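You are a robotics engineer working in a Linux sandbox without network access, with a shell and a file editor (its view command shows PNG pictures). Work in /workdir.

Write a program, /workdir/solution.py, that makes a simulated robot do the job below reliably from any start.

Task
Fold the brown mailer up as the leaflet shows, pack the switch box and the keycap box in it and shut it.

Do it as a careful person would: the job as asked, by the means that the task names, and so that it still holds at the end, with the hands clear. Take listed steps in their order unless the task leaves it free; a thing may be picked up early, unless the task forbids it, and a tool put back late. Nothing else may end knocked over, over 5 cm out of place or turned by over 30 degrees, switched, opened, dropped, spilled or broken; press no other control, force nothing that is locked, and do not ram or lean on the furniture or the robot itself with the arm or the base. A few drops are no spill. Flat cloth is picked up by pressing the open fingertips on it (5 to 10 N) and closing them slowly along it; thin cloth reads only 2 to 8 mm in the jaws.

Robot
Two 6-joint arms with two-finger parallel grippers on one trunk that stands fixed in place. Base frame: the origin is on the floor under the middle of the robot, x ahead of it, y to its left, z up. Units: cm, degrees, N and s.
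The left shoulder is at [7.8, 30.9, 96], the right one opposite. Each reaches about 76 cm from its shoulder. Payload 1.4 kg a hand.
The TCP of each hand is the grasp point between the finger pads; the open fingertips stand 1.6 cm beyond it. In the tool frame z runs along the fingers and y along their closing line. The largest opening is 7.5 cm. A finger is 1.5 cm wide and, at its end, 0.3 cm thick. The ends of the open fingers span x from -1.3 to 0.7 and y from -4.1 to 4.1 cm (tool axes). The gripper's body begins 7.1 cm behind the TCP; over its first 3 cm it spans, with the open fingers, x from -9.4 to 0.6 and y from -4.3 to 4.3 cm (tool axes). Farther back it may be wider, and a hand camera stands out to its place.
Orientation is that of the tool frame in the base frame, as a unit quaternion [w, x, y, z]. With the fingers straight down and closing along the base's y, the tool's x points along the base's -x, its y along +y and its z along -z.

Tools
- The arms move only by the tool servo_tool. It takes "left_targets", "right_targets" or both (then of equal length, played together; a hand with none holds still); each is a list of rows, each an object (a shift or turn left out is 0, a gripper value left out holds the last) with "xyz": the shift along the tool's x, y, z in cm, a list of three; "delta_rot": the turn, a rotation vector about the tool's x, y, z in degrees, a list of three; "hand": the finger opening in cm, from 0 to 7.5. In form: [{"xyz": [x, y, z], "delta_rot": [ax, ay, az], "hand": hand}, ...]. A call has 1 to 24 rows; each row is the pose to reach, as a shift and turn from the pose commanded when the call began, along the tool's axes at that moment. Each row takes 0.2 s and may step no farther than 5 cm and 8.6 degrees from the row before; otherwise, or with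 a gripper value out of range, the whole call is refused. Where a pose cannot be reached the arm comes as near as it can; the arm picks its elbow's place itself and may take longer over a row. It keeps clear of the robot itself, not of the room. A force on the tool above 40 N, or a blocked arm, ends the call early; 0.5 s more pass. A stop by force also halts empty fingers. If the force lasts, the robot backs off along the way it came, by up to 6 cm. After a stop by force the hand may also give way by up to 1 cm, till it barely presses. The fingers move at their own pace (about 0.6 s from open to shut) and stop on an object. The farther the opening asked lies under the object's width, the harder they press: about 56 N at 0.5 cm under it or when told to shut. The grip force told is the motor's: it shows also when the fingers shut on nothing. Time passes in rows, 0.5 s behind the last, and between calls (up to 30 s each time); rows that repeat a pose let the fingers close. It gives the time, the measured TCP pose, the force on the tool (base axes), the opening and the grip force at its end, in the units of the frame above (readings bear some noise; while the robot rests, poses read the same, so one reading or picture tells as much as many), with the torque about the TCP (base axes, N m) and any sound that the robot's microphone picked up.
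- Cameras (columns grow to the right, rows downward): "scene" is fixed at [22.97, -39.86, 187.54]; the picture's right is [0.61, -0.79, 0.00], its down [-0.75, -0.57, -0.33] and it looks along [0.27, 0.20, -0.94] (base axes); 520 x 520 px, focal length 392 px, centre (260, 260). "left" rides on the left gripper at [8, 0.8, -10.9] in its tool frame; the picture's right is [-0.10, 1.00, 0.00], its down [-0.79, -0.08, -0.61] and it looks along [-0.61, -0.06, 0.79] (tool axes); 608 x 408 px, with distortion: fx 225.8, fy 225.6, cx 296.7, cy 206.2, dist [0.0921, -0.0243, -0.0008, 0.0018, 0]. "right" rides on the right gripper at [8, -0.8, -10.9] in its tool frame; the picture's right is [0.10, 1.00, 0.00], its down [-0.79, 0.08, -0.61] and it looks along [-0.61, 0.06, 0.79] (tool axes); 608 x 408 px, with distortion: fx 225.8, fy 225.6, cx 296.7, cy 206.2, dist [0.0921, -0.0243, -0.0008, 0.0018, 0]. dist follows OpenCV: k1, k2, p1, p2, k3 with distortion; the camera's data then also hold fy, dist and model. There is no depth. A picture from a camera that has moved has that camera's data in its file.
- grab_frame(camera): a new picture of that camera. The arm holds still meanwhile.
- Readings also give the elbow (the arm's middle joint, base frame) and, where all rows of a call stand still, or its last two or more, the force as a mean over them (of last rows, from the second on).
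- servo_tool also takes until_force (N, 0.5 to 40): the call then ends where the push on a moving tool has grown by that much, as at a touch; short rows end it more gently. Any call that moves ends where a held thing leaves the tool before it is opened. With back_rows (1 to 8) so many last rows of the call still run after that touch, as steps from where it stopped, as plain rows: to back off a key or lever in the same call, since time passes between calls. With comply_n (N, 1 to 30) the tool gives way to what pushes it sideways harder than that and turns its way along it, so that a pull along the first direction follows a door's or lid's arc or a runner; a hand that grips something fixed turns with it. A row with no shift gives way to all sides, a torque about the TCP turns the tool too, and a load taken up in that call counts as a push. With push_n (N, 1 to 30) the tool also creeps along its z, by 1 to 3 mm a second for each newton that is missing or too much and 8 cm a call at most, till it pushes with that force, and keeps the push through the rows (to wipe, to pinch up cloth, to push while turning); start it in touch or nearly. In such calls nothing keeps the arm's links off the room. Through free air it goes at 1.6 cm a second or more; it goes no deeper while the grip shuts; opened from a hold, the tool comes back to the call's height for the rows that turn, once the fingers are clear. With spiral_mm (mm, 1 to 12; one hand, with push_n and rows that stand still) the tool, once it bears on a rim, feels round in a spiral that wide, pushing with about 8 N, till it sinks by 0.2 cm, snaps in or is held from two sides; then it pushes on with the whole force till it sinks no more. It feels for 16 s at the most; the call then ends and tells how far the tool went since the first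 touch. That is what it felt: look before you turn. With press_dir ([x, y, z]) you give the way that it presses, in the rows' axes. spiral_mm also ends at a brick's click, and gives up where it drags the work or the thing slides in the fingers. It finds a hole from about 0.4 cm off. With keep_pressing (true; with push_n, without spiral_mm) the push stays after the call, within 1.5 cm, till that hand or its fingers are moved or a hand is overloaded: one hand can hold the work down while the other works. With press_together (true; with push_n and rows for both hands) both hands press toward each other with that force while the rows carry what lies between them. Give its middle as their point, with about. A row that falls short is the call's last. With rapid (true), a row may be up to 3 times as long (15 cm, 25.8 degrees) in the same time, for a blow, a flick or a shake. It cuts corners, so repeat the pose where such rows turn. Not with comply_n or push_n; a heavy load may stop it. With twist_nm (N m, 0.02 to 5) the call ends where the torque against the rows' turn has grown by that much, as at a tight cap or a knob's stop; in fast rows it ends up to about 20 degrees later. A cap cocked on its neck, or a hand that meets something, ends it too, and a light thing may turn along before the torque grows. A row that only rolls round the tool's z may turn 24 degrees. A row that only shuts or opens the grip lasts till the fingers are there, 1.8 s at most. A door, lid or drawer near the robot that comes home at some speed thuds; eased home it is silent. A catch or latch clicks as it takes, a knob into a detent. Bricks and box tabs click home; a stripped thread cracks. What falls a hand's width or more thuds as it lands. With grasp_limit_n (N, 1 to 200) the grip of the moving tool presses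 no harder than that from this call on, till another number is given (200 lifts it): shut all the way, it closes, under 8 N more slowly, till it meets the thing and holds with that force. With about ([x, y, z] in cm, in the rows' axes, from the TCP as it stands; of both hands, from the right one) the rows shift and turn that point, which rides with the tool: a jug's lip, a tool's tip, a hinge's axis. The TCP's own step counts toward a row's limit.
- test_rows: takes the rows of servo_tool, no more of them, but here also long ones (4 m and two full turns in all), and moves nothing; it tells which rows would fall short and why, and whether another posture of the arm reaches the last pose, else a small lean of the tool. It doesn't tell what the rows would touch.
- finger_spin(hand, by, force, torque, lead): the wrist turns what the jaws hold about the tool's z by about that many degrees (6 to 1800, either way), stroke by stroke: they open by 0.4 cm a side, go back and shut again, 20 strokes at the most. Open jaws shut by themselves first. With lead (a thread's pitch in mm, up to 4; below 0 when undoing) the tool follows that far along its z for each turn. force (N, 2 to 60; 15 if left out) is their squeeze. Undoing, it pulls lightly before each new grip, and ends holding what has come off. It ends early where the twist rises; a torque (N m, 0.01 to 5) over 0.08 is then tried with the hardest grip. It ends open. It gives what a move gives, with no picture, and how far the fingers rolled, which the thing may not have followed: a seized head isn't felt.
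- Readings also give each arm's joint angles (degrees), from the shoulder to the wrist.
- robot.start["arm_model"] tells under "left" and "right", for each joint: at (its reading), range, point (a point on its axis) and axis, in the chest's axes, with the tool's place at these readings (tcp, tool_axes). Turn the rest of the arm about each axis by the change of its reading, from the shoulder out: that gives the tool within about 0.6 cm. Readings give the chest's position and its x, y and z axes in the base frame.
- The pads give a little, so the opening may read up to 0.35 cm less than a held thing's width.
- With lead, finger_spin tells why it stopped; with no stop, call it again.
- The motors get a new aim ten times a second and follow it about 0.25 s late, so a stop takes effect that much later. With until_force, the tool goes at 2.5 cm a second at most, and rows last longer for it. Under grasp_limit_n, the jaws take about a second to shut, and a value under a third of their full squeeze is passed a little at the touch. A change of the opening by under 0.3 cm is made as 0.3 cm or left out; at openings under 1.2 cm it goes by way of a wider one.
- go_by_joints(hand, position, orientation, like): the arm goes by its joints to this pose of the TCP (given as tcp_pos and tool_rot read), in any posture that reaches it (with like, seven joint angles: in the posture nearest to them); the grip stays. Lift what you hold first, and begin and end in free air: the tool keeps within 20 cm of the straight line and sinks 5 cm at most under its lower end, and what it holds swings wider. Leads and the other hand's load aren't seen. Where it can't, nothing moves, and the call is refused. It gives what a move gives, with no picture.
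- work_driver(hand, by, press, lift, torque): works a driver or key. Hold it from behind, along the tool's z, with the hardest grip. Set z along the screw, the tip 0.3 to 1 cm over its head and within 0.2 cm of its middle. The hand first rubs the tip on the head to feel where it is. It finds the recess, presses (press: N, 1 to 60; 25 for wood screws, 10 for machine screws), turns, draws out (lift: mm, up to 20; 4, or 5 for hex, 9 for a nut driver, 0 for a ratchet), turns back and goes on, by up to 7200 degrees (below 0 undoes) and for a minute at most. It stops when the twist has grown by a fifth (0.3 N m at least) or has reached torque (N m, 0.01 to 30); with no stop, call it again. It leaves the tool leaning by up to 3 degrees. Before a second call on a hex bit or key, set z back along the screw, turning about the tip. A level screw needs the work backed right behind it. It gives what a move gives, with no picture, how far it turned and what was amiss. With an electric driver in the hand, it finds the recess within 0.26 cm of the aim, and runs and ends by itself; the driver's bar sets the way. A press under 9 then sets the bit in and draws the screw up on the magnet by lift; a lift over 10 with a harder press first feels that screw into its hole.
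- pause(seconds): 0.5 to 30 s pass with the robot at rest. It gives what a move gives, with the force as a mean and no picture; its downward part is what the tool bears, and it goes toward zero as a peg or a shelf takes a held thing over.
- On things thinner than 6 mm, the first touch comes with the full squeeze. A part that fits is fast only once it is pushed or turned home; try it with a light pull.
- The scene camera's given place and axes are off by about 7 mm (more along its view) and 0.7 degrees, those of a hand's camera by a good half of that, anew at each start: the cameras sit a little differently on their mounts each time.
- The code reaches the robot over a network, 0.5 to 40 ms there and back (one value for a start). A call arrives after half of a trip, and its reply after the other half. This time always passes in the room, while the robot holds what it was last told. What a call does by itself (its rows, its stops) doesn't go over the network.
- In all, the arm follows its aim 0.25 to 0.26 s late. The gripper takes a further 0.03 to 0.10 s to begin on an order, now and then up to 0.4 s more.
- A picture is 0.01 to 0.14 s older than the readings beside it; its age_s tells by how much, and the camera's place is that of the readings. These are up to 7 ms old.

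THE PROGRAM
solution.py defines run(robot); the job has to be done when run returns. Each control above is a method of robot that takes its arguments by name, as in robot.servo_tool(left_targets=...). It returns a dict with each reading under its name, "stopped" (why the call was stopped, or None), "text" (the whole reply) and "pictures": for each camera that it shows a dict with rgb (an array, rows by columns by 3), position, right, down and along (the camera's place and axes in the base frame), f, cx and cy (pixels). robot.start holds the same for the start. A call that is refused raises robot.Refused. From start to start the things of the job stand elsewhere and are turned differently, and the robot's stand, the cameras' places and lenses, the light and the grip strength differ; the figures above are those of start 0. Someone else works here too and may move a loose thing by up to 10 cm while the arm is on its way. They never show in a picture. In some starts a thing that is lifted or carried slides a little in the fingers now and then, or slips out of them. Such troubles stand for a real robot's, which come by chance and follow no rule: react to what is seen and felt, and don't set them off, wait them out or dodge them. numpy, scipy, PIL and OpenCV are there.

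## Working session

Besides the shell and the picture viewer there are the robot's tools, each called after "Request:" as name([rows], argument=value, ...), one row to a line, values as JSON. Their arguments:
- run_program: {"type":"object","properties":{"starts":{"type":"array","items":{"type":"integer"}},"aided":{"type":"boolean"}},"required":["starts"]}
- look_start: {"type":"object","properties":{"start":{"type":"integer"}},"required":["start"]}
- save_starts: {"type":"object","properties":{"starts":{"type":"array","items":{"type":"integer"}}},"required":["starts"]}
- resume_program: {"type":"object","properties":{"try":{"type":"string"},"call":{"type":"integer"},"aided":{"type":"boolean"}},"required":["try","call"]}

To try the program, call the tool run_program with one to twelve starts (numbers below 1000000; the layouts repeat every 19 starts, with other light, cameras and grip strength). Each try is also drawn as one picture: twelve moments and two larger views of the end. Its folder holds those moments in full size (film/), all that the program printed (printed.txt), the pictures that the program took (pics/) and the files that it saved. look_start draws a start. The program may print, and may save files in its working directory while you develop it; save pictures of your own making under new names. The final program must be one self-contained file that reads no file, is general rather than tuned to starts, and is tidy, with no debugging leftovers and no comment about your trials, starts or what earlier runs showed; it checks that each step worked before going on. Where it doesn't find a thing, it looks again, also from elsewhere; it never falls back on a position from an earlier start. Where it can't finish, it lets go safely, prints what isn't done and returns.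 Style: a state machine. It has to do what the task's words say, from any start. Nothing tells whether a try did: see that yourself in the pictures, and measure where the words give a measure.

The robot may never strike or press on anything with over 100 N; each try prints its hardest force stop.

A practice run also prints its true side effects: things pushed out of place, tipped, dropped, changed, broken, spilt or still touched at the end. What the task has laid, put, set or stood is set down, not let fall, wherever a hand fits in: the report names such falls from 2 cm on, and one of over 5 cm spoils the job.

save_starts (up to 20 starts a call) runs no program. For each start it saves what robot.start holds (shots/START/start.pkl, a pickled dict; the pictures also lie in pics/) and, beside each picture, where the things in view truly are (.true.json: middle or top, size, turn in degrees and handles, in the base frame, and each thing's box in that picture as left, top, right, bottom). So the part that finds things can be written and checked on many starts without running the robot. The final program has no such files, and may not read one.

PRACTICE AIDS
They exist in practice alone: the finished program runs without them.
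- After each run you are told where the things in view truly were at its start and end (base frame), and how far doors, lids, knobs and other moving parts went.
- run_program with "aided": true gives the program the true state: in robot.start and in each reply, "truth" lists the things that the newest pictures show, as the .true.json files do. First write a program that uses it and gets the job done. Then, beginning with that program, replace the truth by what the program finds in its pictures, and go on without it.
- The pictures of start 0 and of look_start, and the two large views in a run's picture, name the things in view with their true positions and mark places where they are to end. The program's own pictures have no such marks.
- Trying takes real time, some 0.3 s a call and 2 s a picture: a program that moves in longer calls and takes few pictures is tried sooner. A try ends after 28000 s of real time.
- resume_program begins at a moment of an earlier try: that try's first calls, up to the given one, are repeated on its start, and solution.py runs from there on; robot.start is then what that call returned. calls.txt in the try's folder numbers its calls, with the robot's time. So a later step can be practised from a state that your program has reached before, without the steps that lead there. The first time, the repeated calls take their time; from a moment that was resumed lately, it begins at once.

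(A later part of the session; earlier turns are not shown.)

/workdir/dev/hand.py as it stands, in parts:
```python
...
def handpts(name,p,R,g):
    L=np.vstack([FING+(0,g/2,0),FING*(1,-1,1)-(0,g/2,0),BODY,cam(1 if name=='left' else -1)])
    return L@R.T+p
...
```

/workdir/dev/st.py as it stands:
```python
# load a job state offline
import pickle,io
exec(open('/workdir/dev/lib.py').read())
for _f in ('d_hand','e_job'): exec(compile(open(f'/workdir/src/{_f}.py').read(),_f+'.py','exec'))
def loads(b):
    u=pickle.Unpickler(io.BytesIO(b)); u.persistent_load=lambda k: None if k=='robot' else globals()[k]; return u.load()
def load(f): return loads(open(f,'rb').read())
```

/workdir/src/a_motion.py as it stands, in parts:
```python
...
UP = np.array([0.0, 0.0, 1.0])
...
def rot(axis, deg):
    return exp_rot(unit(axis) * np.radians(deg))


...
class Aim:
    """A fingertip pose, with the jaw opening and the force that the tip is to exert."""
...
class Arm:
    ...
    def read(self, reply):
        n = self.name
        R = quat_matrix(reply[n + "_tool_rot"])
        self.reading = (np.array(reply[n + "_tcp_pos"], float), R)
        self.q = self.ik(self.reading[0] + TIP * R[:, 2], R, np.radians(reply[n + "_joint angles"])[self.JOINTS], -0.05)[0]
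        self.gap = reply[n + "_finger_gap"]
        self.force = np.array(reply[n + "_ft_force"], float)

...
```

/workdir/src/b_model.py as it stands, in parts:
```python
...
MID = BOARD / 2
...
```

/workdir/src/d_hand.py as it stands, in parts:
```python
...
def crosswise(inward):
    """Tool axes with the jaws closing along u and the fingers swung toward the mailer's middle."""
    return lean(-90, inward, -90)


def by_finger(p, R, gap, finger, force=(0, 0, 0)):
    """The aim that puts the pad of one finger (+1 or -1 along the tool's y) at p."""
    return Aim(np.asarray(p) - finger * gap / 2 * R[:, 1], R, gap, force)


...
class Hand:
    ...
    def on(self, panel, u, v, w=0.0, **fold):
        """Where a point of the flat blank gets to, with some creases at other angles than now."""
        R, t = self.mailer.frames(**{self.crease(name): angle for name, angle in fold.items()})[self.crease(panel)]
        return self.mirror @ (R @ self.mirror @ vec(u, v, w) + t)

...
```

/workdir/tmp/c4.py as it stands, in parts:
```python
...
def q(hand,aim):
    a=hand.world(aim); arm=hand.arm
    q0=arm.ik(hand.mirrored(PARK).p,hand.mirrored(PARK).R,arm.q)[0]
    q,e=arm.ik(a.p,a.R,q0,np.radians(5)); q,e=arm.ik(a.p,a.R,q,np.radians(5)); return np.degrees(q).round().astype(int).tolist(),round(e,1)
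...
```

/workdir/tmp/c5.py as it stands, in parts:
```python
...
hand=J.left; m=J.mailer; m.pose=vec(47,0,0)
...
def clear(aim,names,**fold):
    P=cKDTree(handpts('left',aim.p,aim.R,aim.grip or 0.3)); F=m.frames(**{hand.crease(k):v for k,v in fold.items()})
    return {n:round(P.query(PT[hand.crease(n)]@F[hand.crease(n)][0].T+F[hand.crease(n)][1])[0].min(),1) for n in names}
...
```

```bash
cd /workdir; cat src/c_vision.py; cat dev/spy.py; cat dev/mk; cat tmp/fix.py
```

```text
# ---------------------------------------------------------------- pictures

FINGER = np.array([(x, y, -h) for h, far, thick in ((-0.3, -0.9, 0.4), (2.5, -2.9, 0.9), (5.2, -5.6, 1.9), (7, -9.6, 2.7), (8, -9.6, 2.7))
                   for x in (far, 0.9) for y in (-0.2, thick)])
HAND_BLOCKS = [np.array([(x, y, z) for x in xs for y in ys for z in zs], float) for xs, ys, zs in (
    ((-9.8, 1.0), (-4.9, 4.9), (-10.8, -7.6)), ((-8.5, -0.5), (-4, 4), (-25, -10.5)), ((0, 9.8), (-2.2, 2.2), (-14.5, -11)))]
WIDE = (30, 25, 20, 14, 10, 7, 5, 4, 3)       # how far edges are sought, in pixels, round by round
CELLS = np.dstack([*np.meshgrid(np.arange(100.0), np.arange(-60, 61.0), indexing="ij"), np.full((100, 121), TABLE)])


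def climb(score, x, steps, halvings):
    """A local best of score, by steps along each axis that halve when none gains."""
    x, best = np.array(x, float), score(x)
    for scale in 0.5 ** np.arange(halvings + 1):
        for _ in range(12):
            value, k = max((score(x + d), k) for k, d in enumerate(scale * np.vstack([steps, -steps])))
            if value <= best:
                break
            best, x = value, x + scale * np.vstack([steps, -steps])[k]
    return best, x


class View:
    """A hand camera's picture, undistorted and turned into colour maps, with the camera's pose."""

    def __init__(self, eye, picture, arms):
        self.eye, self.f, self.centre = eye, picture["f"], vec(picture["cx"], picture["cy"])
        self.q = eye.joints(picture)
        self.R, self.t, _ = eye.pose(self.q)
        lens = np.array([[self.f, 0, self.centre[0]], [0, picture.get("fy", self.f), self.centre[1]], [0, 0, 1]])
        plain = lens.copy()
        plain[1, 1] = self.f
        self.shape = picture["rgb"].shape[:2]
        warp = cv2.initUndistortRectifyMap(lens, np.array(picture.get("dist", np.zeros(5)), float), None, plain,
                                           self.shape[::-1], cv2.CV_32FC1)
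        rgb = cv2.remap(np.float32(picture["rgb"]), *warp, cv2.INTER_LINEAR, borderMode=cv2.BORDER_REPLICATE)
        known = (warp[0] > 1) & (warp[0] < self.shape[1] - 2) & (warp[1] > 1) & (warp[1] < self.shape[0] - 2)
        self.open = known = known & ~self.robot_mask(arms)
        log = np.log(cv2.GaussianBlur(rgb, (0, 0), 0.8) + 6)
        tint = np.dstack([log[..., 0] - log[..., 1], log[..., 1] - log[..., 2]])
        self.light = log[..., 1] - np.percentile(log[known, 1], 75)
        if eye.grey is None:
            eye.grey = self.table_tint(tint, known)
        self.red, self.yellow = np.float32(tint - eye.grey).transpose(2, 0, 1)
        self.brown = 1.7 * self.red + 2.56 * self.yellow             # 0 on the table, 1 on the card
        other = np.abs(0.83 * self.red - 0.55 * self.yellow) > 0.11 + 0.04 * np.abs(self.brown)
        self.known = known & ((self.light > -0.9) | (self.brown > 0.6) | other)
        self.card = np.float32(np.where(other | (self.brown > 3), 0, np.clip(self.brown, 0, 1)))
        self.table = (np.abs(self.brown) < 0.4) & ~other & (self.light > -0.6)
        self.layers = np.dstack([self.card, self.light, self.known]).astype(np.float32)
        self.votes = np.clip(4 * self.card - 2.4, -1, 1) * self.known
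        rows, columns = np.indices(self.shape)
        ground = self.on_plane(np.dstack([columns, rows]), TABLE)
        self.votes[(ground[..., 0] < 33) & (self.votes > 0)] = 0         # the wooden floor is as brown as the card
        self.votes = np.float32(self.votes[::2, ::2])

    def project(self, points):
        c = (points - self.t) @ self.R
        return self.centre + self.f * c[..., :2] / np.maximum(c[..., 2:], np.maximum(0.5, 0.1 * np.abs(c[..., :2]).max(-1, keepdims=True)))

    def on_plane(self, pixels, z):
        """Where the pixels' rays meet a level plane; rays that don't, end far off."""
        rays = np.concatenate([(pixels - self.centre) / self.f, np.ones_like(pixels[..., :1])], -1) @ self.R.T
        return self.t + rays * (z - self.t[2]) / np.minimum(rays[..., 2:], -0.01)

    def sample(self, image, points):
        """The image at the points (an array of rows); 0 outside it."""
        pixels = np.float32(self.project(points))
        return cv2.remap(np.float32(image), pixels[..., 0], pixels[..., 1], cv2.INTER_LINEAR)

    def hull(self, points, mask=None):
        mask = np.zeros(self.shape, np.uint8) if mask is None else mask
        if ((points - self.t) @ self.R[:, 2]).max() > 1:
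            cv2.fillConvexPoly(mask, cv2.convexHull(np.int32(np.round(8 * self.project(points)))), 1, shift=3)
        return mask

    def robot_mask(self, arms):
        mask = np.zeros(self.shape, np.uint8)
        for arm in arms.values():
            own = arm is self.eye.arm
            tip = arm.pose()
            for part in [(FINGER + (0, arm.gap / 2, 0)) * (1, s, 1) for s in (1, -1)] + HAND_BLOCKS[:1 if own else 3]:
                self.hull(part @ tip.R.T + tip.p, mask)
        return cv2.dilate(mask, np.ones((7, 7), np.uint8)) > 0

    def table_tint(self, tint, known):
        """The colour of the bare table, taken as the greyest third of what lies around the work."""
        grid = np.dstack(np.meshgrid(np.arange(34, 72.0), np.arange(-24, 36.0), [TABLE]))
        tints = self.sample(tint, grid)[self.sample(known & (self.light > -0.6), grid) > 0.99]
        order = np.argsort(tints.sum(1))
        return np.median(tints[order[len(order) // 10:len(order) // 3]], 0)

    def coloured(self, colour):
        if colour == "yellow":
            return self.open & (self.yellow > 0.65) & (self.red < 0.35 * self.yellow) & (self.red > -0.1)
        return self.open & (self.yellow < -0.16) & (self.red > 0.04)

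    def overlap(self, polygons):
        """How much more card than other things the polygons cover."""
        mask = np.zeros(self.votes.shape, np.uint8)
        for polygon in polygons:
            cv2.fillPoly(mask, [np.int32(4 * self.project(polygon))], 1, shift=3)
        return cv2.mean(self.votes, mask)[0] * cv2.countNonZero(mask)


class Eye:
    """A hand's camera and how it truly sits on the hand."""

    def __init__(self, arm, picture):
        self.arm, self.grey, self.error = arm, None, np.zeros(6)
        p, R, _ = arm.fk(arm.q)
        self.mount = R.T @ self.axes(picture), R.T @ (picture["position"] - p)

    @staticmethod
    def axes(picture):
        return square(np.column_stack([picture["right"], picture["down"], picture["along"]]))

    def joints(self, picture):
        R = self.axes(picture) @ self.mount[0].T
        return self.arm.ik(picture["position"] - R @ self.mount[1], R, self.arm.q, -0.05)[0]

    def pose(self, q):
        """The camera's axes and place, and how they change with the joints' offsets and the mount's error."""
        p, R, J = self.arm.fk(q + self.arm.offset)
        t = p + R @ (self.mount[1] + self.error[:3])
        J[:3] += np.cross(J[3:].T, t - p).T
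        return R @ exp_rot(self.error[3:]) @ self.mount[0], t, np.hstack([J, np.kron(np.eye(2), R)])


def first_hit(R, t, eye, points):
    """How far the rays from the eye through the points go till they meet a panel."""
    origin = np.einsum("kji,kj->ki", R, eye - t)
    rays = points - eye
    rays = (rays / np.linalg.norm(rays, axis=1, keepdims=True)) @ R
    depth = -origin[:, 2:] / np.where(np.abs(rays[..., 2]) < 1e-6, 1e-6, rays[..., 2])
    hit = panel_at(origin[:, None, :2] + depth[..., None] * rays[..., :2]) == np.arange(len(R))[:, None]
    return np.where(hit & (depth > 0), depth, np.inf).min(0)


class Edges:
    """The mailer's edges as a view should show them, matched with the edges that it does show."""

    def __init__(self, mailer, view, reach):
        R, t = mailer.placed()
        facing = np.sign(np.einsum("ki,ki->k", R[:, :, 2], view.t - t))
        points = np.einsum("nij,nj->ni", R[RIM_PANEL], np.c_[RIM, MID * facing[RIM_PANEL]]) + t[RIM_PANEL]
        outward = np.einsum("nij,nj->ni", R[RIM_PANEL, :, :2], RIM_NORMAL)
        along = np.cross(R[RIM_PANEL, :, 2], outward)
        distance = np.linalg.norm(points - view.t, axis=1)
        ray = (points - view.t) / distance[:, None]
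        side = np.cross(along, ray)
        length = np.linalg.norm(side, axis=1) + 1e-6
        side *= (np.sign(np.einsum("ni,ni->n", side, outward)) / length)[:, None]
        bend = np.abs([90] + list(mailer.fold.values()) + [90])[RIM_CREASE]
        keep = (view.sample(view.known, points[None])[0] > 0) & (bend > 20)
        keep &= first_hit(R, t, view.t, points) > distance - np.where(RIM_CREASE < 0, 0.05, 0.3)
        self.weight = np.minimum(1, 0.5 * length * view.f / distance / 4)[keep]
        self.points, self.side, self.distance, self.panel = points[keep], side[keep], distance[keep], RIM_PANEL[keep]
        self.outline = np.isinf(first_hit(R, t, view.t, self.points + 0.5 * self.side))
        dark_cut = ((RIM_CREASE < 0) & (np.einsum("ni,ni->n", outward, ray) < -0.25))[keep]
        self.offset, self.strength, self.clear = np.zeros((3, len(self.points)))
        if keep.any():
            self.match(view, reach, dark_cut)

    def match(self, view, reach, dark_cut):
        """Find the best step in the picture across each edge, within reach pixels."""
        steps = np.arange(-int(reach) - 3, int(reach) + 4.0)
        layers = view.sample(view.layers, self.points[:, None] + steps[:, None] * (self.side * self.distance[:, None] / view.f)[:, None])
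        card, light, known = layers.transpose(2, 0, 1)
        known = (known[:, :-4] > 0.9) & (known[:, 4:] > 0.9)
        fade, drop = card[:, :-4] - card[:, 4:], light[:, :-4] - light[:, 4:]
        sharp = light[:, 1:-3] - light[:, 3:-1]
        inner = np.where(dark_cut[:, None], sharp, np.abs(sharp)) * 5 * np.minimum(card[:, :-4], card[:, 4:])
        rim = np.maximum(1.6 * fade + 0.3 * np.minimum(np.abs(drop), 1) * (fade > 0.15), dark_cut[:, None] * 2.5 * sharp * card[:, :-4])
        response = np.where(self.outline[:, None], rim, inner) * known
        steps = steps[2:-2]
        k = 1 + (np.tanh(response) * np.exp(-0.5 * (steps / reach) ** 2))[:, 1:-1].argmax(1)
        a, b, c = (response[np.arange(len(k)), k + i] for i in (-1, 0, 1))
        self.offset = steps[k] + np.clip(0.5 * (a - c) / np.minimum(a - 2 * b + c, -1e-3), -1, 1)
        self.strength, self.clear = np.clip(b, 0, 1), known[:, len(steps) // 2]

    def score(self):
        return self.weight @ (self.strength - 0.35 * self.clear)


class Sight:
    """Finds the mailer and the boxes in the hands' pictures."""

    SPREAD = np.r_[np.radians([1, 1.2, 1.5, 2.5, 2.5, 2.5]), [0.4] * 3, np.radians([0.45] * 3)]    # of a calibration
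    SWAY = np.r_[[0.12] * 3, np.radians([0.35] * 3)]                                             # of a camera's pose after it

    def __init__(self, rig):
        self.rig = rig
        self.eyes = {h: Eye(rig.arms[h], rig.robot.start["pictures"][h]) for h in HANDS}

    def view(self, hand):
        return View(self.eyes[hand], self.rig.robot.grab_frame(camera=hand)["pictures"][hand], self.rig.arms)

    def search(self, mailer, views, xs, ys, yaws):
        """The poses at which the mailer's outline covers the most card, the best first, from a grid of guesses."""
        trial = Mailer(0, 0, 0)
        trial.fold = mailer.fold
        shape = trial.polygons()

        def score(pose):
            R, t = rot(UP, pose[2]), vec(*pose[:2], 0)
            polygons = [p @ R.T + t for p in shape]
            return sum(view.overlap(polygons) for view in views)
        seeds = [max(((x, y, yaw) for x in xs for y in ys), key=score) for yaw in yaws]
        found = sorted((climb(score, seed, np.diag([2.0, 2.0, 8.0]), 2) for seed in seeds), key=lambda f: -f[0])
        poses = []
        for _, pose in found:
            if all(np.abs(wrap(pose - other) / (2, 2, 8)).max() > 1 for other in poses):
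                poses.append(pose)
        return poses

    def fit(self, mailer, views, slack, loose, reaches, sway=1.0, learn=False):
        """Draw the mailer's edges onto those seen, moving its pose, its loose creases and the cameras.

        slack is how far the pose may be off, and loose the same for creases; with learn the hands are calibrated too.
        Gives the share of the outline that was found.
        """
        creases, eyes = list(loose), list(self.eyes.values())
        own, size = 3 + len(creases), 3 + len(creases) + 6 * len(views) + 24 * learn
        spread = np.r_[slack, list(loose.values())]
        state = lambda: np.r_[mailer.pose, [mailer.fold[c] for c in creases]]
        prior = state()
        carried = np.array([[c in lineage(name) for c in creases] for name in NAMES], float).reshape(len(NAMES), -1)
        for reach in reaches:
            H, g = np.zeros((size, size)), np.zeros(size)

            def add(columns, J, error, weight):
                H[np.ix_(columns, columns)] += J.T @ (J * weight[:, None])
                g[columns] += J.T @ (weight * error)
            add(np.arange(own), np.eye(own), prior - state(), spread ** -2.0)
            R, t = mailer.placed()
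            found = seen = 0
            for i, view in enumerate(views):
                e, columns = Edges(mailer, view, reach), own + 6 * i + np.arange(6)
                pull = e.side * (view.f / e.distance)[:, None]
                J = [pull[:, 0], pull[:, 1], np.radians(np.cross(e.points - t[0], pull)[:, 2])]
                for j, crease in enumerate(creases):
                    k, (_, pivot, away, _) = NAMES.index(crease), PANELS[crease]
                    J.append(np.radians(np.cross(e.points - t[k] - R[k, :, :2] @ pivot, pull) @ R[k, :, :2] @ (away[1], -away[0]))
                             * carried[e.panel, j])
                J = np.column_stack(J + [-pull, -np.cross(e.points - view.t, pull)])
                weight = e.weight * (e.strength > 0.3) * e.strength * np.where(e.outline, 1, 0.5)
                weight /= (1 + (e.offset / (0.6 * reach)) ** 2) ** 2 * (4 + (0.4 * view.f / e.distance) ** 2)
                add(np.r_[np.arange(own), columns], J, e.offset, weight)
                found += e.weight @ (e.outline * (e.strength > 0.4) * (np.abs(e.offset) < 1 + 0.25 * view.f / e.distance))
                seen += e.weight @ (e.outline * e.clear)
                axes, place, change = view.eye.pose(view.q)
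                J = np.eye(6)
                if learn:
                    J, columns = np.hstack([J, -change]), np.r_[columns, size - 24 + 12 * eyes.index(view.eye) + np.arange(12)]
                add(columns, J, np.r_[place - view.t, log_rot(axes @ view.R.T)], (sway * self.SWAY) ** -2.0)
            if learn:
                add(np.arange(size - 24, size), np.eye(24), -np.concatenate([np.r_[eye.arm.offset, eye.error] for eye in eyes]),
                    np.tile(self.SPREAD, 2) ** -2.0)
            step = np.linalg.solve(H, g)
            mailer.pose = mailer.pose + step[:3]
            for crease, change in zip(creases, step[3:]):
                mailer.fold[crease] += change
            for view, twist in zip(views, step[own:].reshape(-1, 6)):
                view.t, view.R = view.t + twist[:3], exp_rot(twist[3:]) @ view.R
            if learn:
                for eye, change in zip(eyes, step[-24:].reshape(2, 12)):
                    eye.arm.offset, eye.error = eye.arm.offset + change[:6], eye.error + change[6:]
        self.doubt = dict(zip(["x", "y", "yaw"] + creases, np.sqrt(np.diag(np.linalg.inv(H)))))
        return found / (seen + 10)

    def track(self, mailer, views, slack):
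        """Follow the mailer from what is known of it; gives the share of its outline that was found."""
        for view in views:
            view.R, view.t, _ = view.eye.pose(view.q)
        self.fit(mailer, views, slack, {c: min(s, 8) for c, s in mailer.doubt.items()}, (16, 12, 8, 6))
        for crease in [c for c in CREASES if mailer.doubt.get(c, 0) > 8]:
            self.scan(mailer, views, crease)
        return self.fit(mailer, views, slack, {c: min(s, 8) for c, s in mailer.doubt.items()}, (8, 6, 4, 3, 3))

    def scan(self, mailer, views, crease):
        """Try a crease at the angles that it may have, and keep the one that the pictures bear out."""
        guess, spread = mailer.fold[crease], mailer.doubt[crease]

        def score(angle):
            mailer.fold[crease] = angle
            return sum(Edges(mailer, view, 4).score() for view in views) - ((angle - guess) / spread) ** 2
        mailer.fold[crease] = max(guess + np.arange(-2.5 * spread, 2.5 * spread + 1, 4), key=score)

    def find_box(self, box, views):
        """The box's pose from the patch of its colour that fits its shape best, or None."""
        found = [(0.72, None)]
        for view in views:
            patches = cv2.morphologyEx(np.uint8(view.coloured(box.colour)), cv2.MORPH_OPEN, np.ones((2, 2), np.uint8))
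            count, labels = cv2.connectedComponents(cv2.dilate(patches, np.ones((7, 7), np.uint8)))
            for k in range(1, count):
                pixels = np.argwhere((labels == k) & (patches > 0))[:, ::-1]
                middle = view.on_plane(pixels.mean(0), box.base + box.HEIGHT / 2)
                if len(pixels) < 60 or not (22 < middle[0] < 78 and abs(middle[1]) < 58):
                    continue
                patch = cv2.fillConvexPoly(np.zeros(view.shape, np.uint8), cv2.convexHull(np.int32(pixels)), 1)
                shown = np.uint8(view.open)

                def score(pose):
                    shape = view.hull(box.corners(pose))
                    union = cv2.countNonZero((shape | patch) & shown) + 0.15 * cv2.countNonZero(shape & ~shown)
                    return cv2.countNonZero(shape & patch & shown) / union
                seed = max((vec(*middle[:2], yaw) for yaw in range(0, 180, 20)), key=score)
                found.append(climb(score, seed, np.diag([1.0, 1.0, 10.0]), 3))
        return max(found, key=lambda f: f[0])[1]

    def bare_table(self, views):
        """A map of the cells where the pictures show the table top."""
        votes = sum(view.sample(view.open * (view.table - 0.6 * ~view.table), CELLS) for view in views)
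        return votes > 0.3


import pickle,io,traceback,copy,time,sys
LOG=open('log.txt','w')
def log(*a): print(*a,file=LOG,flush=True)
np.set_printoptions(suppress=True,linewidth=200,precision=1)
TN={'front wall':'front','back wall':'back','lid':'lid','tuck flap':'flap'}
for _s,_t in (('left','+'),('right','-')):
    TN.update({f'{_s} outer wall':'outer'+_t,f'{_s} wall top':'top'+_t,f'{_s} inner wall':'inner'+_t,f'{_s} front ear':'front_ear'+_t,f'{_s} back ear':'back_ear'+_t,f'{_s} lid wing':'wing'+_t})
AB={'front':'F','back':'B','lid':'L','flap':'T'}
for _t in '+-': AB.update({'outer'+_t:'o'+_t,'top'+_t:'t'+_t,'inner'+_t:'i'+_t,'front_ear'+_t:'fe'+_t,'back_ear'+_t:'be'+_t,'wing'+_t:'w'+_t})
def fm(v): return ','.join('%.1f'%x for x in v)
class Spy:
    def __init__(s,r,n=0):
        s.r=r; s.n=n; s.start=r.start; s.Refused=r.Refused; s.T={}; s.note(r.start); s.shown={}; s.pics=[]; s.trace=open('trace.txt','w')
    def note(s,r):
        for t in r.get('truth') or []: s.T[t['name']]=t
        if r.get('truth'): s.fresh={t['name'] for t in r['truth']}
    def folds(s): return {TN[n[13:]]:t['now'] for n,t in s.T.items() if n[13:] in TN and n in s.fresh}
    def pose(s):
        t=s.T['brown mailer']; return vec(*t['centre'][:2],wrap(t['yaw']+90))
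    def tsum(s,full=False):
        t=s.T.get('brown mailer')
        if not t: return ''
        o=f"M{t['centre'][0]},{t['centre'][1]},{wrap(t['yaw']+90):.0f}"+(f" t{t['tilt']}" if t['tilt'] else '')
        for k,v in sorted(s.folds().items()):
            if abs(v-s.shown.get(k,0))>1.6 or full and abs(v)>1.6 and k[:3] not in('top',): o+=f" {AB[k]}={v:.0f}"; s.shown[k]=v
        return o
    def __getattr__(s,k):
        f=getattr(s.r,k)
        def g(**a):
            s.n+=1; r=f(**a); s.note(r)
            if k=='grab_frame': s.pics.append((s.n,a['camera']))
            odd=[l[:150] for l in r['text'].split('\n') if not l.startswith(('left_','right_','time_s','chest','left joints allow','right joints allow','stops so far','taken','grasp limit','The grip')) and l]
            if odd: log('  call',s.n,odd)
            fr=sys._getframe(1); nm=[]
            while fr:
                if isinstance(fr.f_locals.get('self'),Job) and fr.f_code.co_name in Job.__dict__ and fr.f_code.co_name not in('step','run'): nm.append(f'{fr.f_code.co_name}:{fr.f_lineno}')
                fr=fr.f_back
            o=''
            if k=='servo_tool':
                for h in JOB.hands:
                    if h.name+'_targets' in a:
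                        arm=copy.copy(h.arm); arm.read(r); p=h.local(arm.pose()).p
                        o+=f" {h.name[0]}({fm(p)}) e({fm(p-h.here().p)}) g{arm.gap:.2f}"
            print(s.n,nm[0] if nm else '',k[:4] if k!='servo_tool' else '',o,s.tsum(),file=s.trace,flush=True)
            if k=='pause' and PEEK: peek('pause')
            return r
        return g
PEEK=0
def peek(tag,*cams):
    for c in cams or ('scene',): JOB.robot.grab_frame(camera=c)
    log('  peek',JOB.robot.n,tag,JOB.robot.tsum(True))
CLS=dict(Job=Job,Rig=Rig,Arm=Arm,Aim=Aim,Hand=Hand,Sight=Sight,Eye=Eye,View=View,Mailer=Mailer,Box=Box)
def dumps(o):
    b=io.BytesIO(); p=pickle.Pickler(b); p.persistent_id=lambda x: 'robot' if isinstance(x,Spy) else x.__name__ if isinstance(x,type) and x.__name__ in CLS else None
    p.dump(o); return b.getvalue()
def loads(b,robot=None):
    u=pickle.Unpickler(io.BytesIO(b)); u.persistent_load=lambda k: robot if k=='robot' else CLS[k]; return u.load()
_track=Sight.track
def track(S,m,views,slack):
    spy=JOB.robot; rec=dumps(dict(m=m,slack=slack,eyes=S.eyes,pics=spy.pics[-len(views):],pose=spy.T and spy.pose()+getattr(S,"OFF",0),fold=spy.folds(),state=JOB.state)); t0=time.time()
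    q=_track(S,m,views,slack); o=f"  look {spy.n} {''.join(v.eye.arm.name[0] for v in views)} q{q:.2f}"
    if spy.T:
        open(f'look{spy.n:03d}.pk','wb').write(rec)
        d=m.pose-spy.pose()-getattr(S,'OFF',0); d[2]=wrap(d[2]); bad=np.abs(d/(.8,.8,3)).max()>1; o+=f" d{fm(d)}"+'!'*int(bad)
        if bad and CHEAT: m.pose=spy.pose()+getattr(S,'OFF',0)
        for c,v in spy.folds().items():
            e=m.fold[c]-v
            if abs(e)>5: o+=f" {AB[c]}{m.fold[c]:.0f}/{v:.0f}"+'!'*int(abs(e)>9)
            if abs(e)>9 and CHEAT: m.fold[c]=v; m.doubt.setdefault(c,5)
        if CHEAT: m.doubt={c:min(s,5) for c,s in m.doubt.items()}; q=max(q,.9)
    else: o+=' '+fm(m.pose)+''.join(f' {AB[c]}{m.fold[c]:.0f}' for c in m.doubt if m.doubt[c]>2)
    log(o); return q
Sight.track=track
_find=Sight.find_box
def find(S,box,views):
    p=_find(S,box,views); t=JOB.robot.T.get(box.name)
    log('  box',JOB.robot.n,box.name[:3],None if p is None else fm(p) if not t else 'd'+fm([*(p[:2]-t['centre'][:2]),(p[2]-t['yaw']+90)%180-90])); return p
Sight.find_box=find
_fit=Sight.fit
def fit(S,m,views,*a,**k):
    q=_fit(S,m,views,*a,**k)
    if k.get('learn'):
        if JOB.robot.T: S.OFF=m.pose-JOB.robot.pose(); S.OFF[2]=wrap(S.OFF[2]); log('  off',fm(S.OFF))
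        log('  calib',len(views),'q%.2f'%q,'pose',fm(m.pose),'sway',fm(10*np.percentile([np.linalg.norm(v.eye.pose(v.q)[1]-v.t) for v in views],[50,100])),'mm',fm(np.percentile([np.degrees(np.linalg.norm(log_rot(v.eye.pose(v.q)[0]@v.R.T))) for v in views],[50,100])),'deg')
        log('   ',*[fm(np.degrees(e.arm.offset))+' mount '+fm(e.error[:3]*10) for e in S.eyes.values()])
    elif k.get('sway',1)>5 and q<.75: log('  weak',JOB.robot.n,round(q,2))
    return q
Sight.fit=fit
_step=Job.step
def step(J):
    spy=J.robot; log('==',*J.state,'call',spy.n,'t%.0f'%J.rig.reply['time_s'],spy.tsum(True))
    if J.state[0]!='calibrate': open(f'st{spy.n:03d}.st','wb').write(dumps((J,spy.n,spy.T)))
    if J.state[0]==UNTIL: J.state=None; return
    _step(J)
Job.step=step
def run(robot):
    global JOB
    spy=Spy(robot)
    if STATE:
        JOB,spy.n,T=loads(STATE,spy); spy.T={**T,**spy.T}; JOB.rig.reply=robot.start; [h.__dict__.setdefault('holding',False) for h in JOB.hands]
    else: JOB=Job(spy)
    try: globals().get('XP',Job.run)(JOB); log('END',spy.n,spy.tsum(True),*[f"{b.name[:3]} {fm(spy.T[b.name]['centre'])}" for b in JOB.boxes if b.name in spy.T])
    except Exception as e:
        log('FAIL',spy.n,type(e).__name__,str(e)[:150],[f'{f.name}:{f.lineno}' for f in traceback.extract_tb(e.__traceback__)[4:]],spy.tsum(True))
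        for c in ('left','right','scene'): robot.grab_frame(camera=c)
#!/bin/bash
# mk CHEAT UNTIL [statefile] [experiment]
cd /workdir; cat src/[a-z]_*.py dev/spy.py $4 > solution.py
python3 - "$@" >> solution.py <<'P'
import sys
a=sys.argv[1:]+['']*3
print('CHEAT=',int(a[0] or 0)); print('UNTIL=',repr(a[1])); print('STATE=',open(a[2],'rb').read() if a[2] else None)
P
python3 -m py_compile solution.py
def FIX(J):
    for h in J.hands: h.expect(0, outer=90, top=80, inner=99, front_ear=89.5, back_ear=89.5, front=89.5, back=89.5)
    J.left.expect(3,lid=0)
def SAVE(J): open(f'st{J.robot.n:03d}.st','wb').write(dumps((J,J.robot.n,J.robot.T))); log('saved',J.robot.n)
```

```bash
cd /workdir; cat tmp/c5.py; cat tmp/c4.py | head -30; cat dev/sub.py; ls -d runs/* 2>/dev/null | tail -3; ls | head -30; cat dev/lg dev/tr
```

```text
exec(open('/workdir/tmp/c4.py').read().split("if __name__")[0])
sys.path.insert(0,'/workdir/dev')
from hand import *
hand=J.left; m=J.mailer; m.pose=vec(47,0,0)
for h in J.hands: h.expect(0, outer=90, top=80, inner=99, front_ear=89.5, back_ear=89.5, front=89.5, back=89.5,lid=0,wing=0,flap=0)
PT={}
for n,(_,_,_,o) in PANELS.items():
    o=np.array(o,'f4'); g=np.stack(np.meshgrid(*[np.linspace(a,b,int((b-a)/.3)+2) for a,b in zip(o.min(0),o.max(0))]),-1).reshape(-1,2)
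    g=g[[cv2.pointPolygonTest(o,(float(a),float(b)),True)>-.05 for a,b in g]]; PT[n]=np.c_[g,np.full(len(g),.15)]
def clear(aim,names,**fold):
    P=cKDTree(handpts('left',aim.p,aim.R,aim.grip or 0.3)); F=m.frames(**{hand.crease(k):v for k,v in fold.items()})
    return {n:round(P.query(PT[hand.crease(n)]@F[hand.crease(n)][0].T+F[hand.crease(n)][1])[0].min(),1) for n in names}
if __name__=='__main__':
  for inw in (68,80):
    for a in (0,50,100,125,140,150):
        aim=Aim(hand.on("flap", 23.43, 4.6, MID, flap=a, lid=-6), rot(V, 8 - a) @ crosswise(inw), 0)
        print(inw,a,q(hand,aim),clear(aim,('lid','wing','outer'),flap=a,lid=-6))
  for inw,along,vend in ((65,16.6,4.5),(78,15.6,4.5),(78,15,5),(85,15.6,4.5)):
    for v,g in ((11,3.9),(8,3.9),(5,3.9),(vend,0.5),(vend,7)):
        aim=by_finger(hand.on("lid", along, v, MID - .6, lid=0), rot(V, 1) @ crosswise(inw), g, 1)
        print(inw,along,v,g,q(hand,aim),clear(aim,('flap','outer','top'),flap=84))
exec(open('/workdir/dev/st.py').read())
J,_,_=load('/workdir/runs/071_start14/st438.st')
def q(hand,aim):
    a=hand.world(aim); arm=hand.arm
    q0=arm.ik(hand.mirrored(PARK).p,hand.mirrored(PARK).R,arm.q)[0]
    q,e=arm.ik(a.p,a.R,q0,np.radians(5)); q,e=arm.ik(a.p,a.R,q,np.radians(5)); return np.degrees(q).round().astype(int).tolist(),round(e,1)
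if __name__=='__main__':
  for yaw in (0,20,35):
    for hand in (J.left,):
      J.mailer.pose=vec(47,0,hand.sign*yaw)
      for inw in (25,42,58):
        print('yaw',yaw,'in',inw,'top',q(hand,Aim((4,3,21),crosswise(inw))),'sq',q(hand,Aim((4,3,13),crosswise(inw))), 'cage',[q(hand,Aim((-1,1.5,9),rot(V,-p)@crosswise(inw))) for p in (-10,15,30)])
def sub(f,a,b):
    f={'a':'src/a_motion.py','b':'src/b_model.py','c':'src/c_vision.py','d':'src/d_hand.py','e':'src/e_job.py','spy':'dev/spy.py'}.get(f,f)
    s=open(f).read(); assert s.count(a)==1,(f,a,s.count(a)); open(f,'w').write(s.replace(a,b))
def redef(f,name,new):
    """replace method `name` (4-space indent) by new text"""
    import re
    f={'a':'src/a_motion.py','b':'src/b_model.py','c':'src/c_vision.py','d':'src/d_hand.py','e':'src/e_job.py'}.get(f,f)
    s=open(f).read(); m=list(re.finditer(r'(    @staticmethod\n)?    def '+name+r'\(.*?\n(?=\n?(    def |    @|    # --|\n\S|\n\n|\Z))',s,re.S)); assert len(m)==1,(name,len(m))
    m=m[0]; open(f,'w').write(s[:m.start()]+new.strip('\n')+'\n'+s[m.end():])
runs/079_start14
runs/080_start14
runs/081_start14
__pycache__
dev
pics
runs
shots
solution.py
src
start0
tmp
#!/bin/bash
# lg N : logs of the last N runs
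cd /workdir; for R in $(ls -d runs/* | tail -${1:-1}); do echo "#### $R"; grep -E "${2:-.}" $R/log.txt | cut -c1-260 | tr '\n' '|' | sed 's/|==/\n==/g; s/|FAIL/\nFAIL/; s/|END/\nEND/; s/|  */| /g'; echo; done
#!/bin/bash
# tr [regex to drop] : compact trace of the last run
cd /workdir; R=$(ls -d runs/* | tail -1); cut -c1-150 $R/trace.txt | grep -v -E "go_b|grab +M[-0-9.,]+$|${1:-xxxx}"
```

```bash
cd /workdir; cat > tmp/c6.py <<'E'
exec(open('/workdir/tmp/c5.py').read().split("if __name__=='__main__'")[0])
for spot,inw in (((16.4,11.25),65),((14.8,10.7),72),((14.8,10.7),78),((14.3,10.5),72),((14.3,10.5),65)):
    R=crosswise(inw); o=[]
    for a in (60,90,110,135):
        aim=by_finger(hand.on('wing',*spot,-.6,wing=a),R,5,-1)
        o.append((a,clear(aim,('flap','lid','outer','top'),flap=104,wing=a)))
    for g in (3,.6,7):
        aim=by_finger(hand.on('wing',*spot,MID,wing=180)+.3*U+.7*V,R,g,1)
        o.append((g,clear(aim,('flap','outer','top'),flap=104)))
    print(spot,inw,q(hand,aim),'low',handpts('left',aim.p,aim.R,3)[:,2].min().round(1)); print('   ',str(o).replace('np.float64','').replace("'",''))
# flap sweep against wings at 63
for inw in (58,):
    R=crosswise(inw)
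    for a in (60,90,135):
        aim=by_finger(hand.on('flap',24.9,3,-.6,flap=a),R,5,-1); print(a,clear(aim,('wing','lid'),flap=a,wing=63))
    aim=by_finger(hand.on('flap',24.9,3,MID,flap=180)+.3*U+.7*UP,R,.6,1); print(clear(aim,('wing',),wing=63))
for a in (0,50,104):
    aim=Aim(hand.on("flap", 23.23, 4.6, MID, flap=a, lid=-12*(a>0)), rot(V, 2 - a+12*(a>0)) @ crosswise(68), 0); print('bend',a,clear(aim,('wing',),wing=63,lid=-12*(a>0)))
E
python3 tmp/c6.py
```

```text
(16.4, 11.25) 65 ([14, 40, 93, 19, 28, -60], np.float64(0.0)) low 7.6
    [(60, {flap: (4.0), lid: (3.2), outer: (5.2), top: (5.2)}), (90, {flap: (2.4), lid: (1.6), outer: (5.0), top: (4.9)}), (110, {flap: (1.3), lid: (1.4), outer: (5.1), top: (4.9)}), (135, {flap: (0.1), lid: (2.0), outer: (5.7), top: (5.3)}), (3, {flap: (0.1), outer: (6.0), top: (5.6)}), (0.6, {flap: (0.1), outer: (6.0), top: (5.6)}), (7, {flap: (0.3), outer: (6.0), top: (5.6)})]
(14.8, 10.7) 72 ([11, 43, 98, 7, 21, -57], np.float64(0.0)) low 4.3
    [(60, {flap: (4.8), lid: (2.9), outer: (3.5), top: (3.5)}), (90, {flap: (3.6), lid: (2.1), outer: (3.3), top: (3.3)}), (110, {flap: (2.7), lid: (2.0), outer: (3.6), top: (3.3)}), (135, {flap: (1.6), lid: (2.4), outer: (3.9), top: (3.6)}), (3, {flap: (1.0), outer: (4.1), top: (3.8)}), (0.6, {flap: (1.1), outer: (4.1), top: (3.8)}), (7, {flap: (1.3), outer: (4.1), top: (3.8)})]
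(14.8, 10.7) 78 ([10, 45, 102, -7, 16, -49], np.float64(0.0)) low 2.9
    [(60, {flap: (5.1), lid: (3.0), outer: (3.5), top: (3.5)}), (90, {flap: (3.9), lid: (2.1), outer: (3.3), top: (3.2)}), (110, {flap: (3.1), lid: (2.0), outer: (3.5), top: (3.3)}), (135, {flap: (2.1), lid: (2.4), outer: (3.8), top: (3.5)}), (3, {flap: (1.5), outer: (3.9), top: (3.6)}), (0.6, {flap: (1.6), outer: (3.9), top: (3.6)}), (7, {flap: (1.9), outer: (3.9), top: (3.6)})]
(14.3, 10.5) 72 ([11, 44, 98, 7, 21, -57], np.float64(0.0)) low 3.8
    [(60, {flap: (4.9), lid: (2.7), outer: (3.0), top: (3.0)}), (90, {flap: (3.8), lid: (2.3), outer: (2.8), top: (2.8)}), (110, {flap: (3.0), lid: (2.2), outer: (3.1), top: (2.8)}), (135, {flap: (2.0), lid: (2.5), outer: (3.4), top: (3.1)}), (3, {flap: (1.4), outer: (3.6), top: (3.3)}), (0.6, {flap: (1.5), outer: (3.6), top: (3.3)}), (7, {flap: (1.7), outer: (3.6), top: (3.3)})]
(14.3, 10.5) 65 ([13, 43, 94, 17, 28, -62], np.float64(0.0)) low 5.5
    [(60, {flap: (4.4), lid: (2.7), outer: (3.1), top: (3.1)}), (90, {flap: (3.3), lid: (2.3), outer: (2.9), top: (2.8)}), (110, {flap: (2.4), lid: (2.1), outer: (3.1), top: (2.8)}), (135, {flap: (1.3), lid: (2.5), outer: (3.5), top: (3.1)}), (3, {flap: (0.7), outer: (3.8), top: (3.4)}), (0.6, {flap: (0.7), outer: (3.8), top: (3.4)}), (7, {flap: (0.9), outer: (3.8), top: (3.4)})]
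60 {'wing': np.float64(5.2), 'lid': np.float64(2.9)}
90 {'wing': np.float64(3.4), 'lid': np.float64(1.1)}
135 {'wing': np.float64(1.8), 'lid': np.float64(1.6)}
{'wing': np.float64(0.2)}
bend 0 {'wing': np.float64(3.4)}
bend 50 {'wing': np.float64(3.0)}
bend 104 {'wing': np.float64(0.1)}
```

```bash
cd /workdir; cat > tmp/c6.py <<'E'
exec(open('/workdir/tmp/c5.py').read().split("if __name__=='__main__'")[0])
P=lambda *a: print(*[str(x).replace('np.float64','').replace("'",'') for x in a])
for inw,v in ((58,3),(58,1.5),(54,2),(58,0.5)):
    R=crosswise(inw)
    aim=by_finger(hand.on('flap',24.9,v,MID,flap=180)+.3*U+.7*UP,R,.6,1); top=by_finger(hand.on('flap',24.9,v,-.6,flap=58)+2.5*UP,R,5,-1); P(inw,v,clear(aim,('wing',),wing=63),clear(aim,('wing',),wing=0),q(hand,aim),q(hand,top))
for r,v,inw in ((2.3,4.6,68),(3.2,4.6,68),(3.0,4.2,68),(2.3,4.6,60),(3.0,4.6,62),(2.8,4.0,64)):
  o=[]
  for a in (0,80,104):
    L=-12*(a>0)
    aim=Aim(hand.on("flap", 20.93+r, v, MID, flap=a, lid=L), rot(V, 2 - a-L) @ crosswise(inw), 0); o.append((a,[clear(aim,('wing',),wing=w,lid=L)['wing'] for w in (55,68)],q(hand,aim)))
  P(r,v,inw,o)
E
python3 tmp/c6.py
```

```text
58 3 {wing: (0.2)} {wing: (0.3)} ([17, 46, 75, 34, 36, -60], (0.0)) ([17, 42, 63, 50, 36, -60], (0.0))
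58 1.5 {wing: (0.6)} {wing: (0.6)} ([19, 47, 74, 32, 37, -58], (0.0)) ([19, 42, 62, 48, 37, -57], (0.0))
54 2 {wing: (0.8)} {wing: (0.8)} ([19, 47, 71, 38, 40, -60], (0.0)) ([19, 44, 57, 54, 40, -59], (0.0))
58 0.5 {wing: (1.1)} {wing: (0.8)} ([20, 48, 73, 31, 37, -56], (0.0)) ([20, 43, 62, 47, 37, -56], (0.0))
2.3 4.6 68 [(0, [(3.4), (3.4)], ([12, 43, 74, 37, 25, -59], (0.0))), (80, [(1.1), (1.3)], ([16, 34, 126, -56, 37, -79], (0.0))), (104, [(0.1), (0.1)], ([16, 47, 128, -83, 38, -91], (0.1)))]
3.2 4.6 68 [(0, [(4.2), (4.2)], ([12, 42, 73, 38, 25, -59], (0.0))), (80, [(1.9), (1.6)], ([16, 32, 129, -56, 37, -79], (0.0))), (104, [(0.3), (0.1)], ([17, 45, 131, -83, 38, -92], (0.2)))]
3.0 4.2 68 [(0, [(4.2), (4.2)], ([13, 42, 73, 37, 25, -58], (0.0))), (80, [(1.7), (1.4)], ([17, 33, 128, -56, 38, -79], (0.0))), (104, [(0.3), (0.1)], ([17, 46, 130, -83, 39, -92], (0.2)))]
2.3 4.6 60 [(0, [(3.6), (3.6)], ([14, 44, 66, 48, 33, -63], (0.0))), (80, [(1.8), (1.5)], ([19, 30, 130, -54, 48, -80], (0.0))), (104, [(0.3), (0.2)], ([20, 44, 132, -83, 49, -92], (0.3)))]
3.0 4.6 62 [(0, [(4.2), (4.2)], ([14, 44, 67, 47, 31, -62], (0.0))), (80, [(2.2), (1.8)], ([19, 30, 130, -55, 46, -80], (0.0))), (104, [(0.7), (0.1)], ([19, 44, 133, -83, 47, -92], (0.3)))]
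2.8 4.0 64 [(0, [(4.2), (4.2)], ([14, 43, 69, 42, 29, -60], (0.0))), (80, [(2.0), (1.5)], ([19, 31, 129, -55, 44, -79], (0.0))), (104, [(0.6), (0.2)], ([19, 45, 131, -83, 45, -92], (0.2)))]
```

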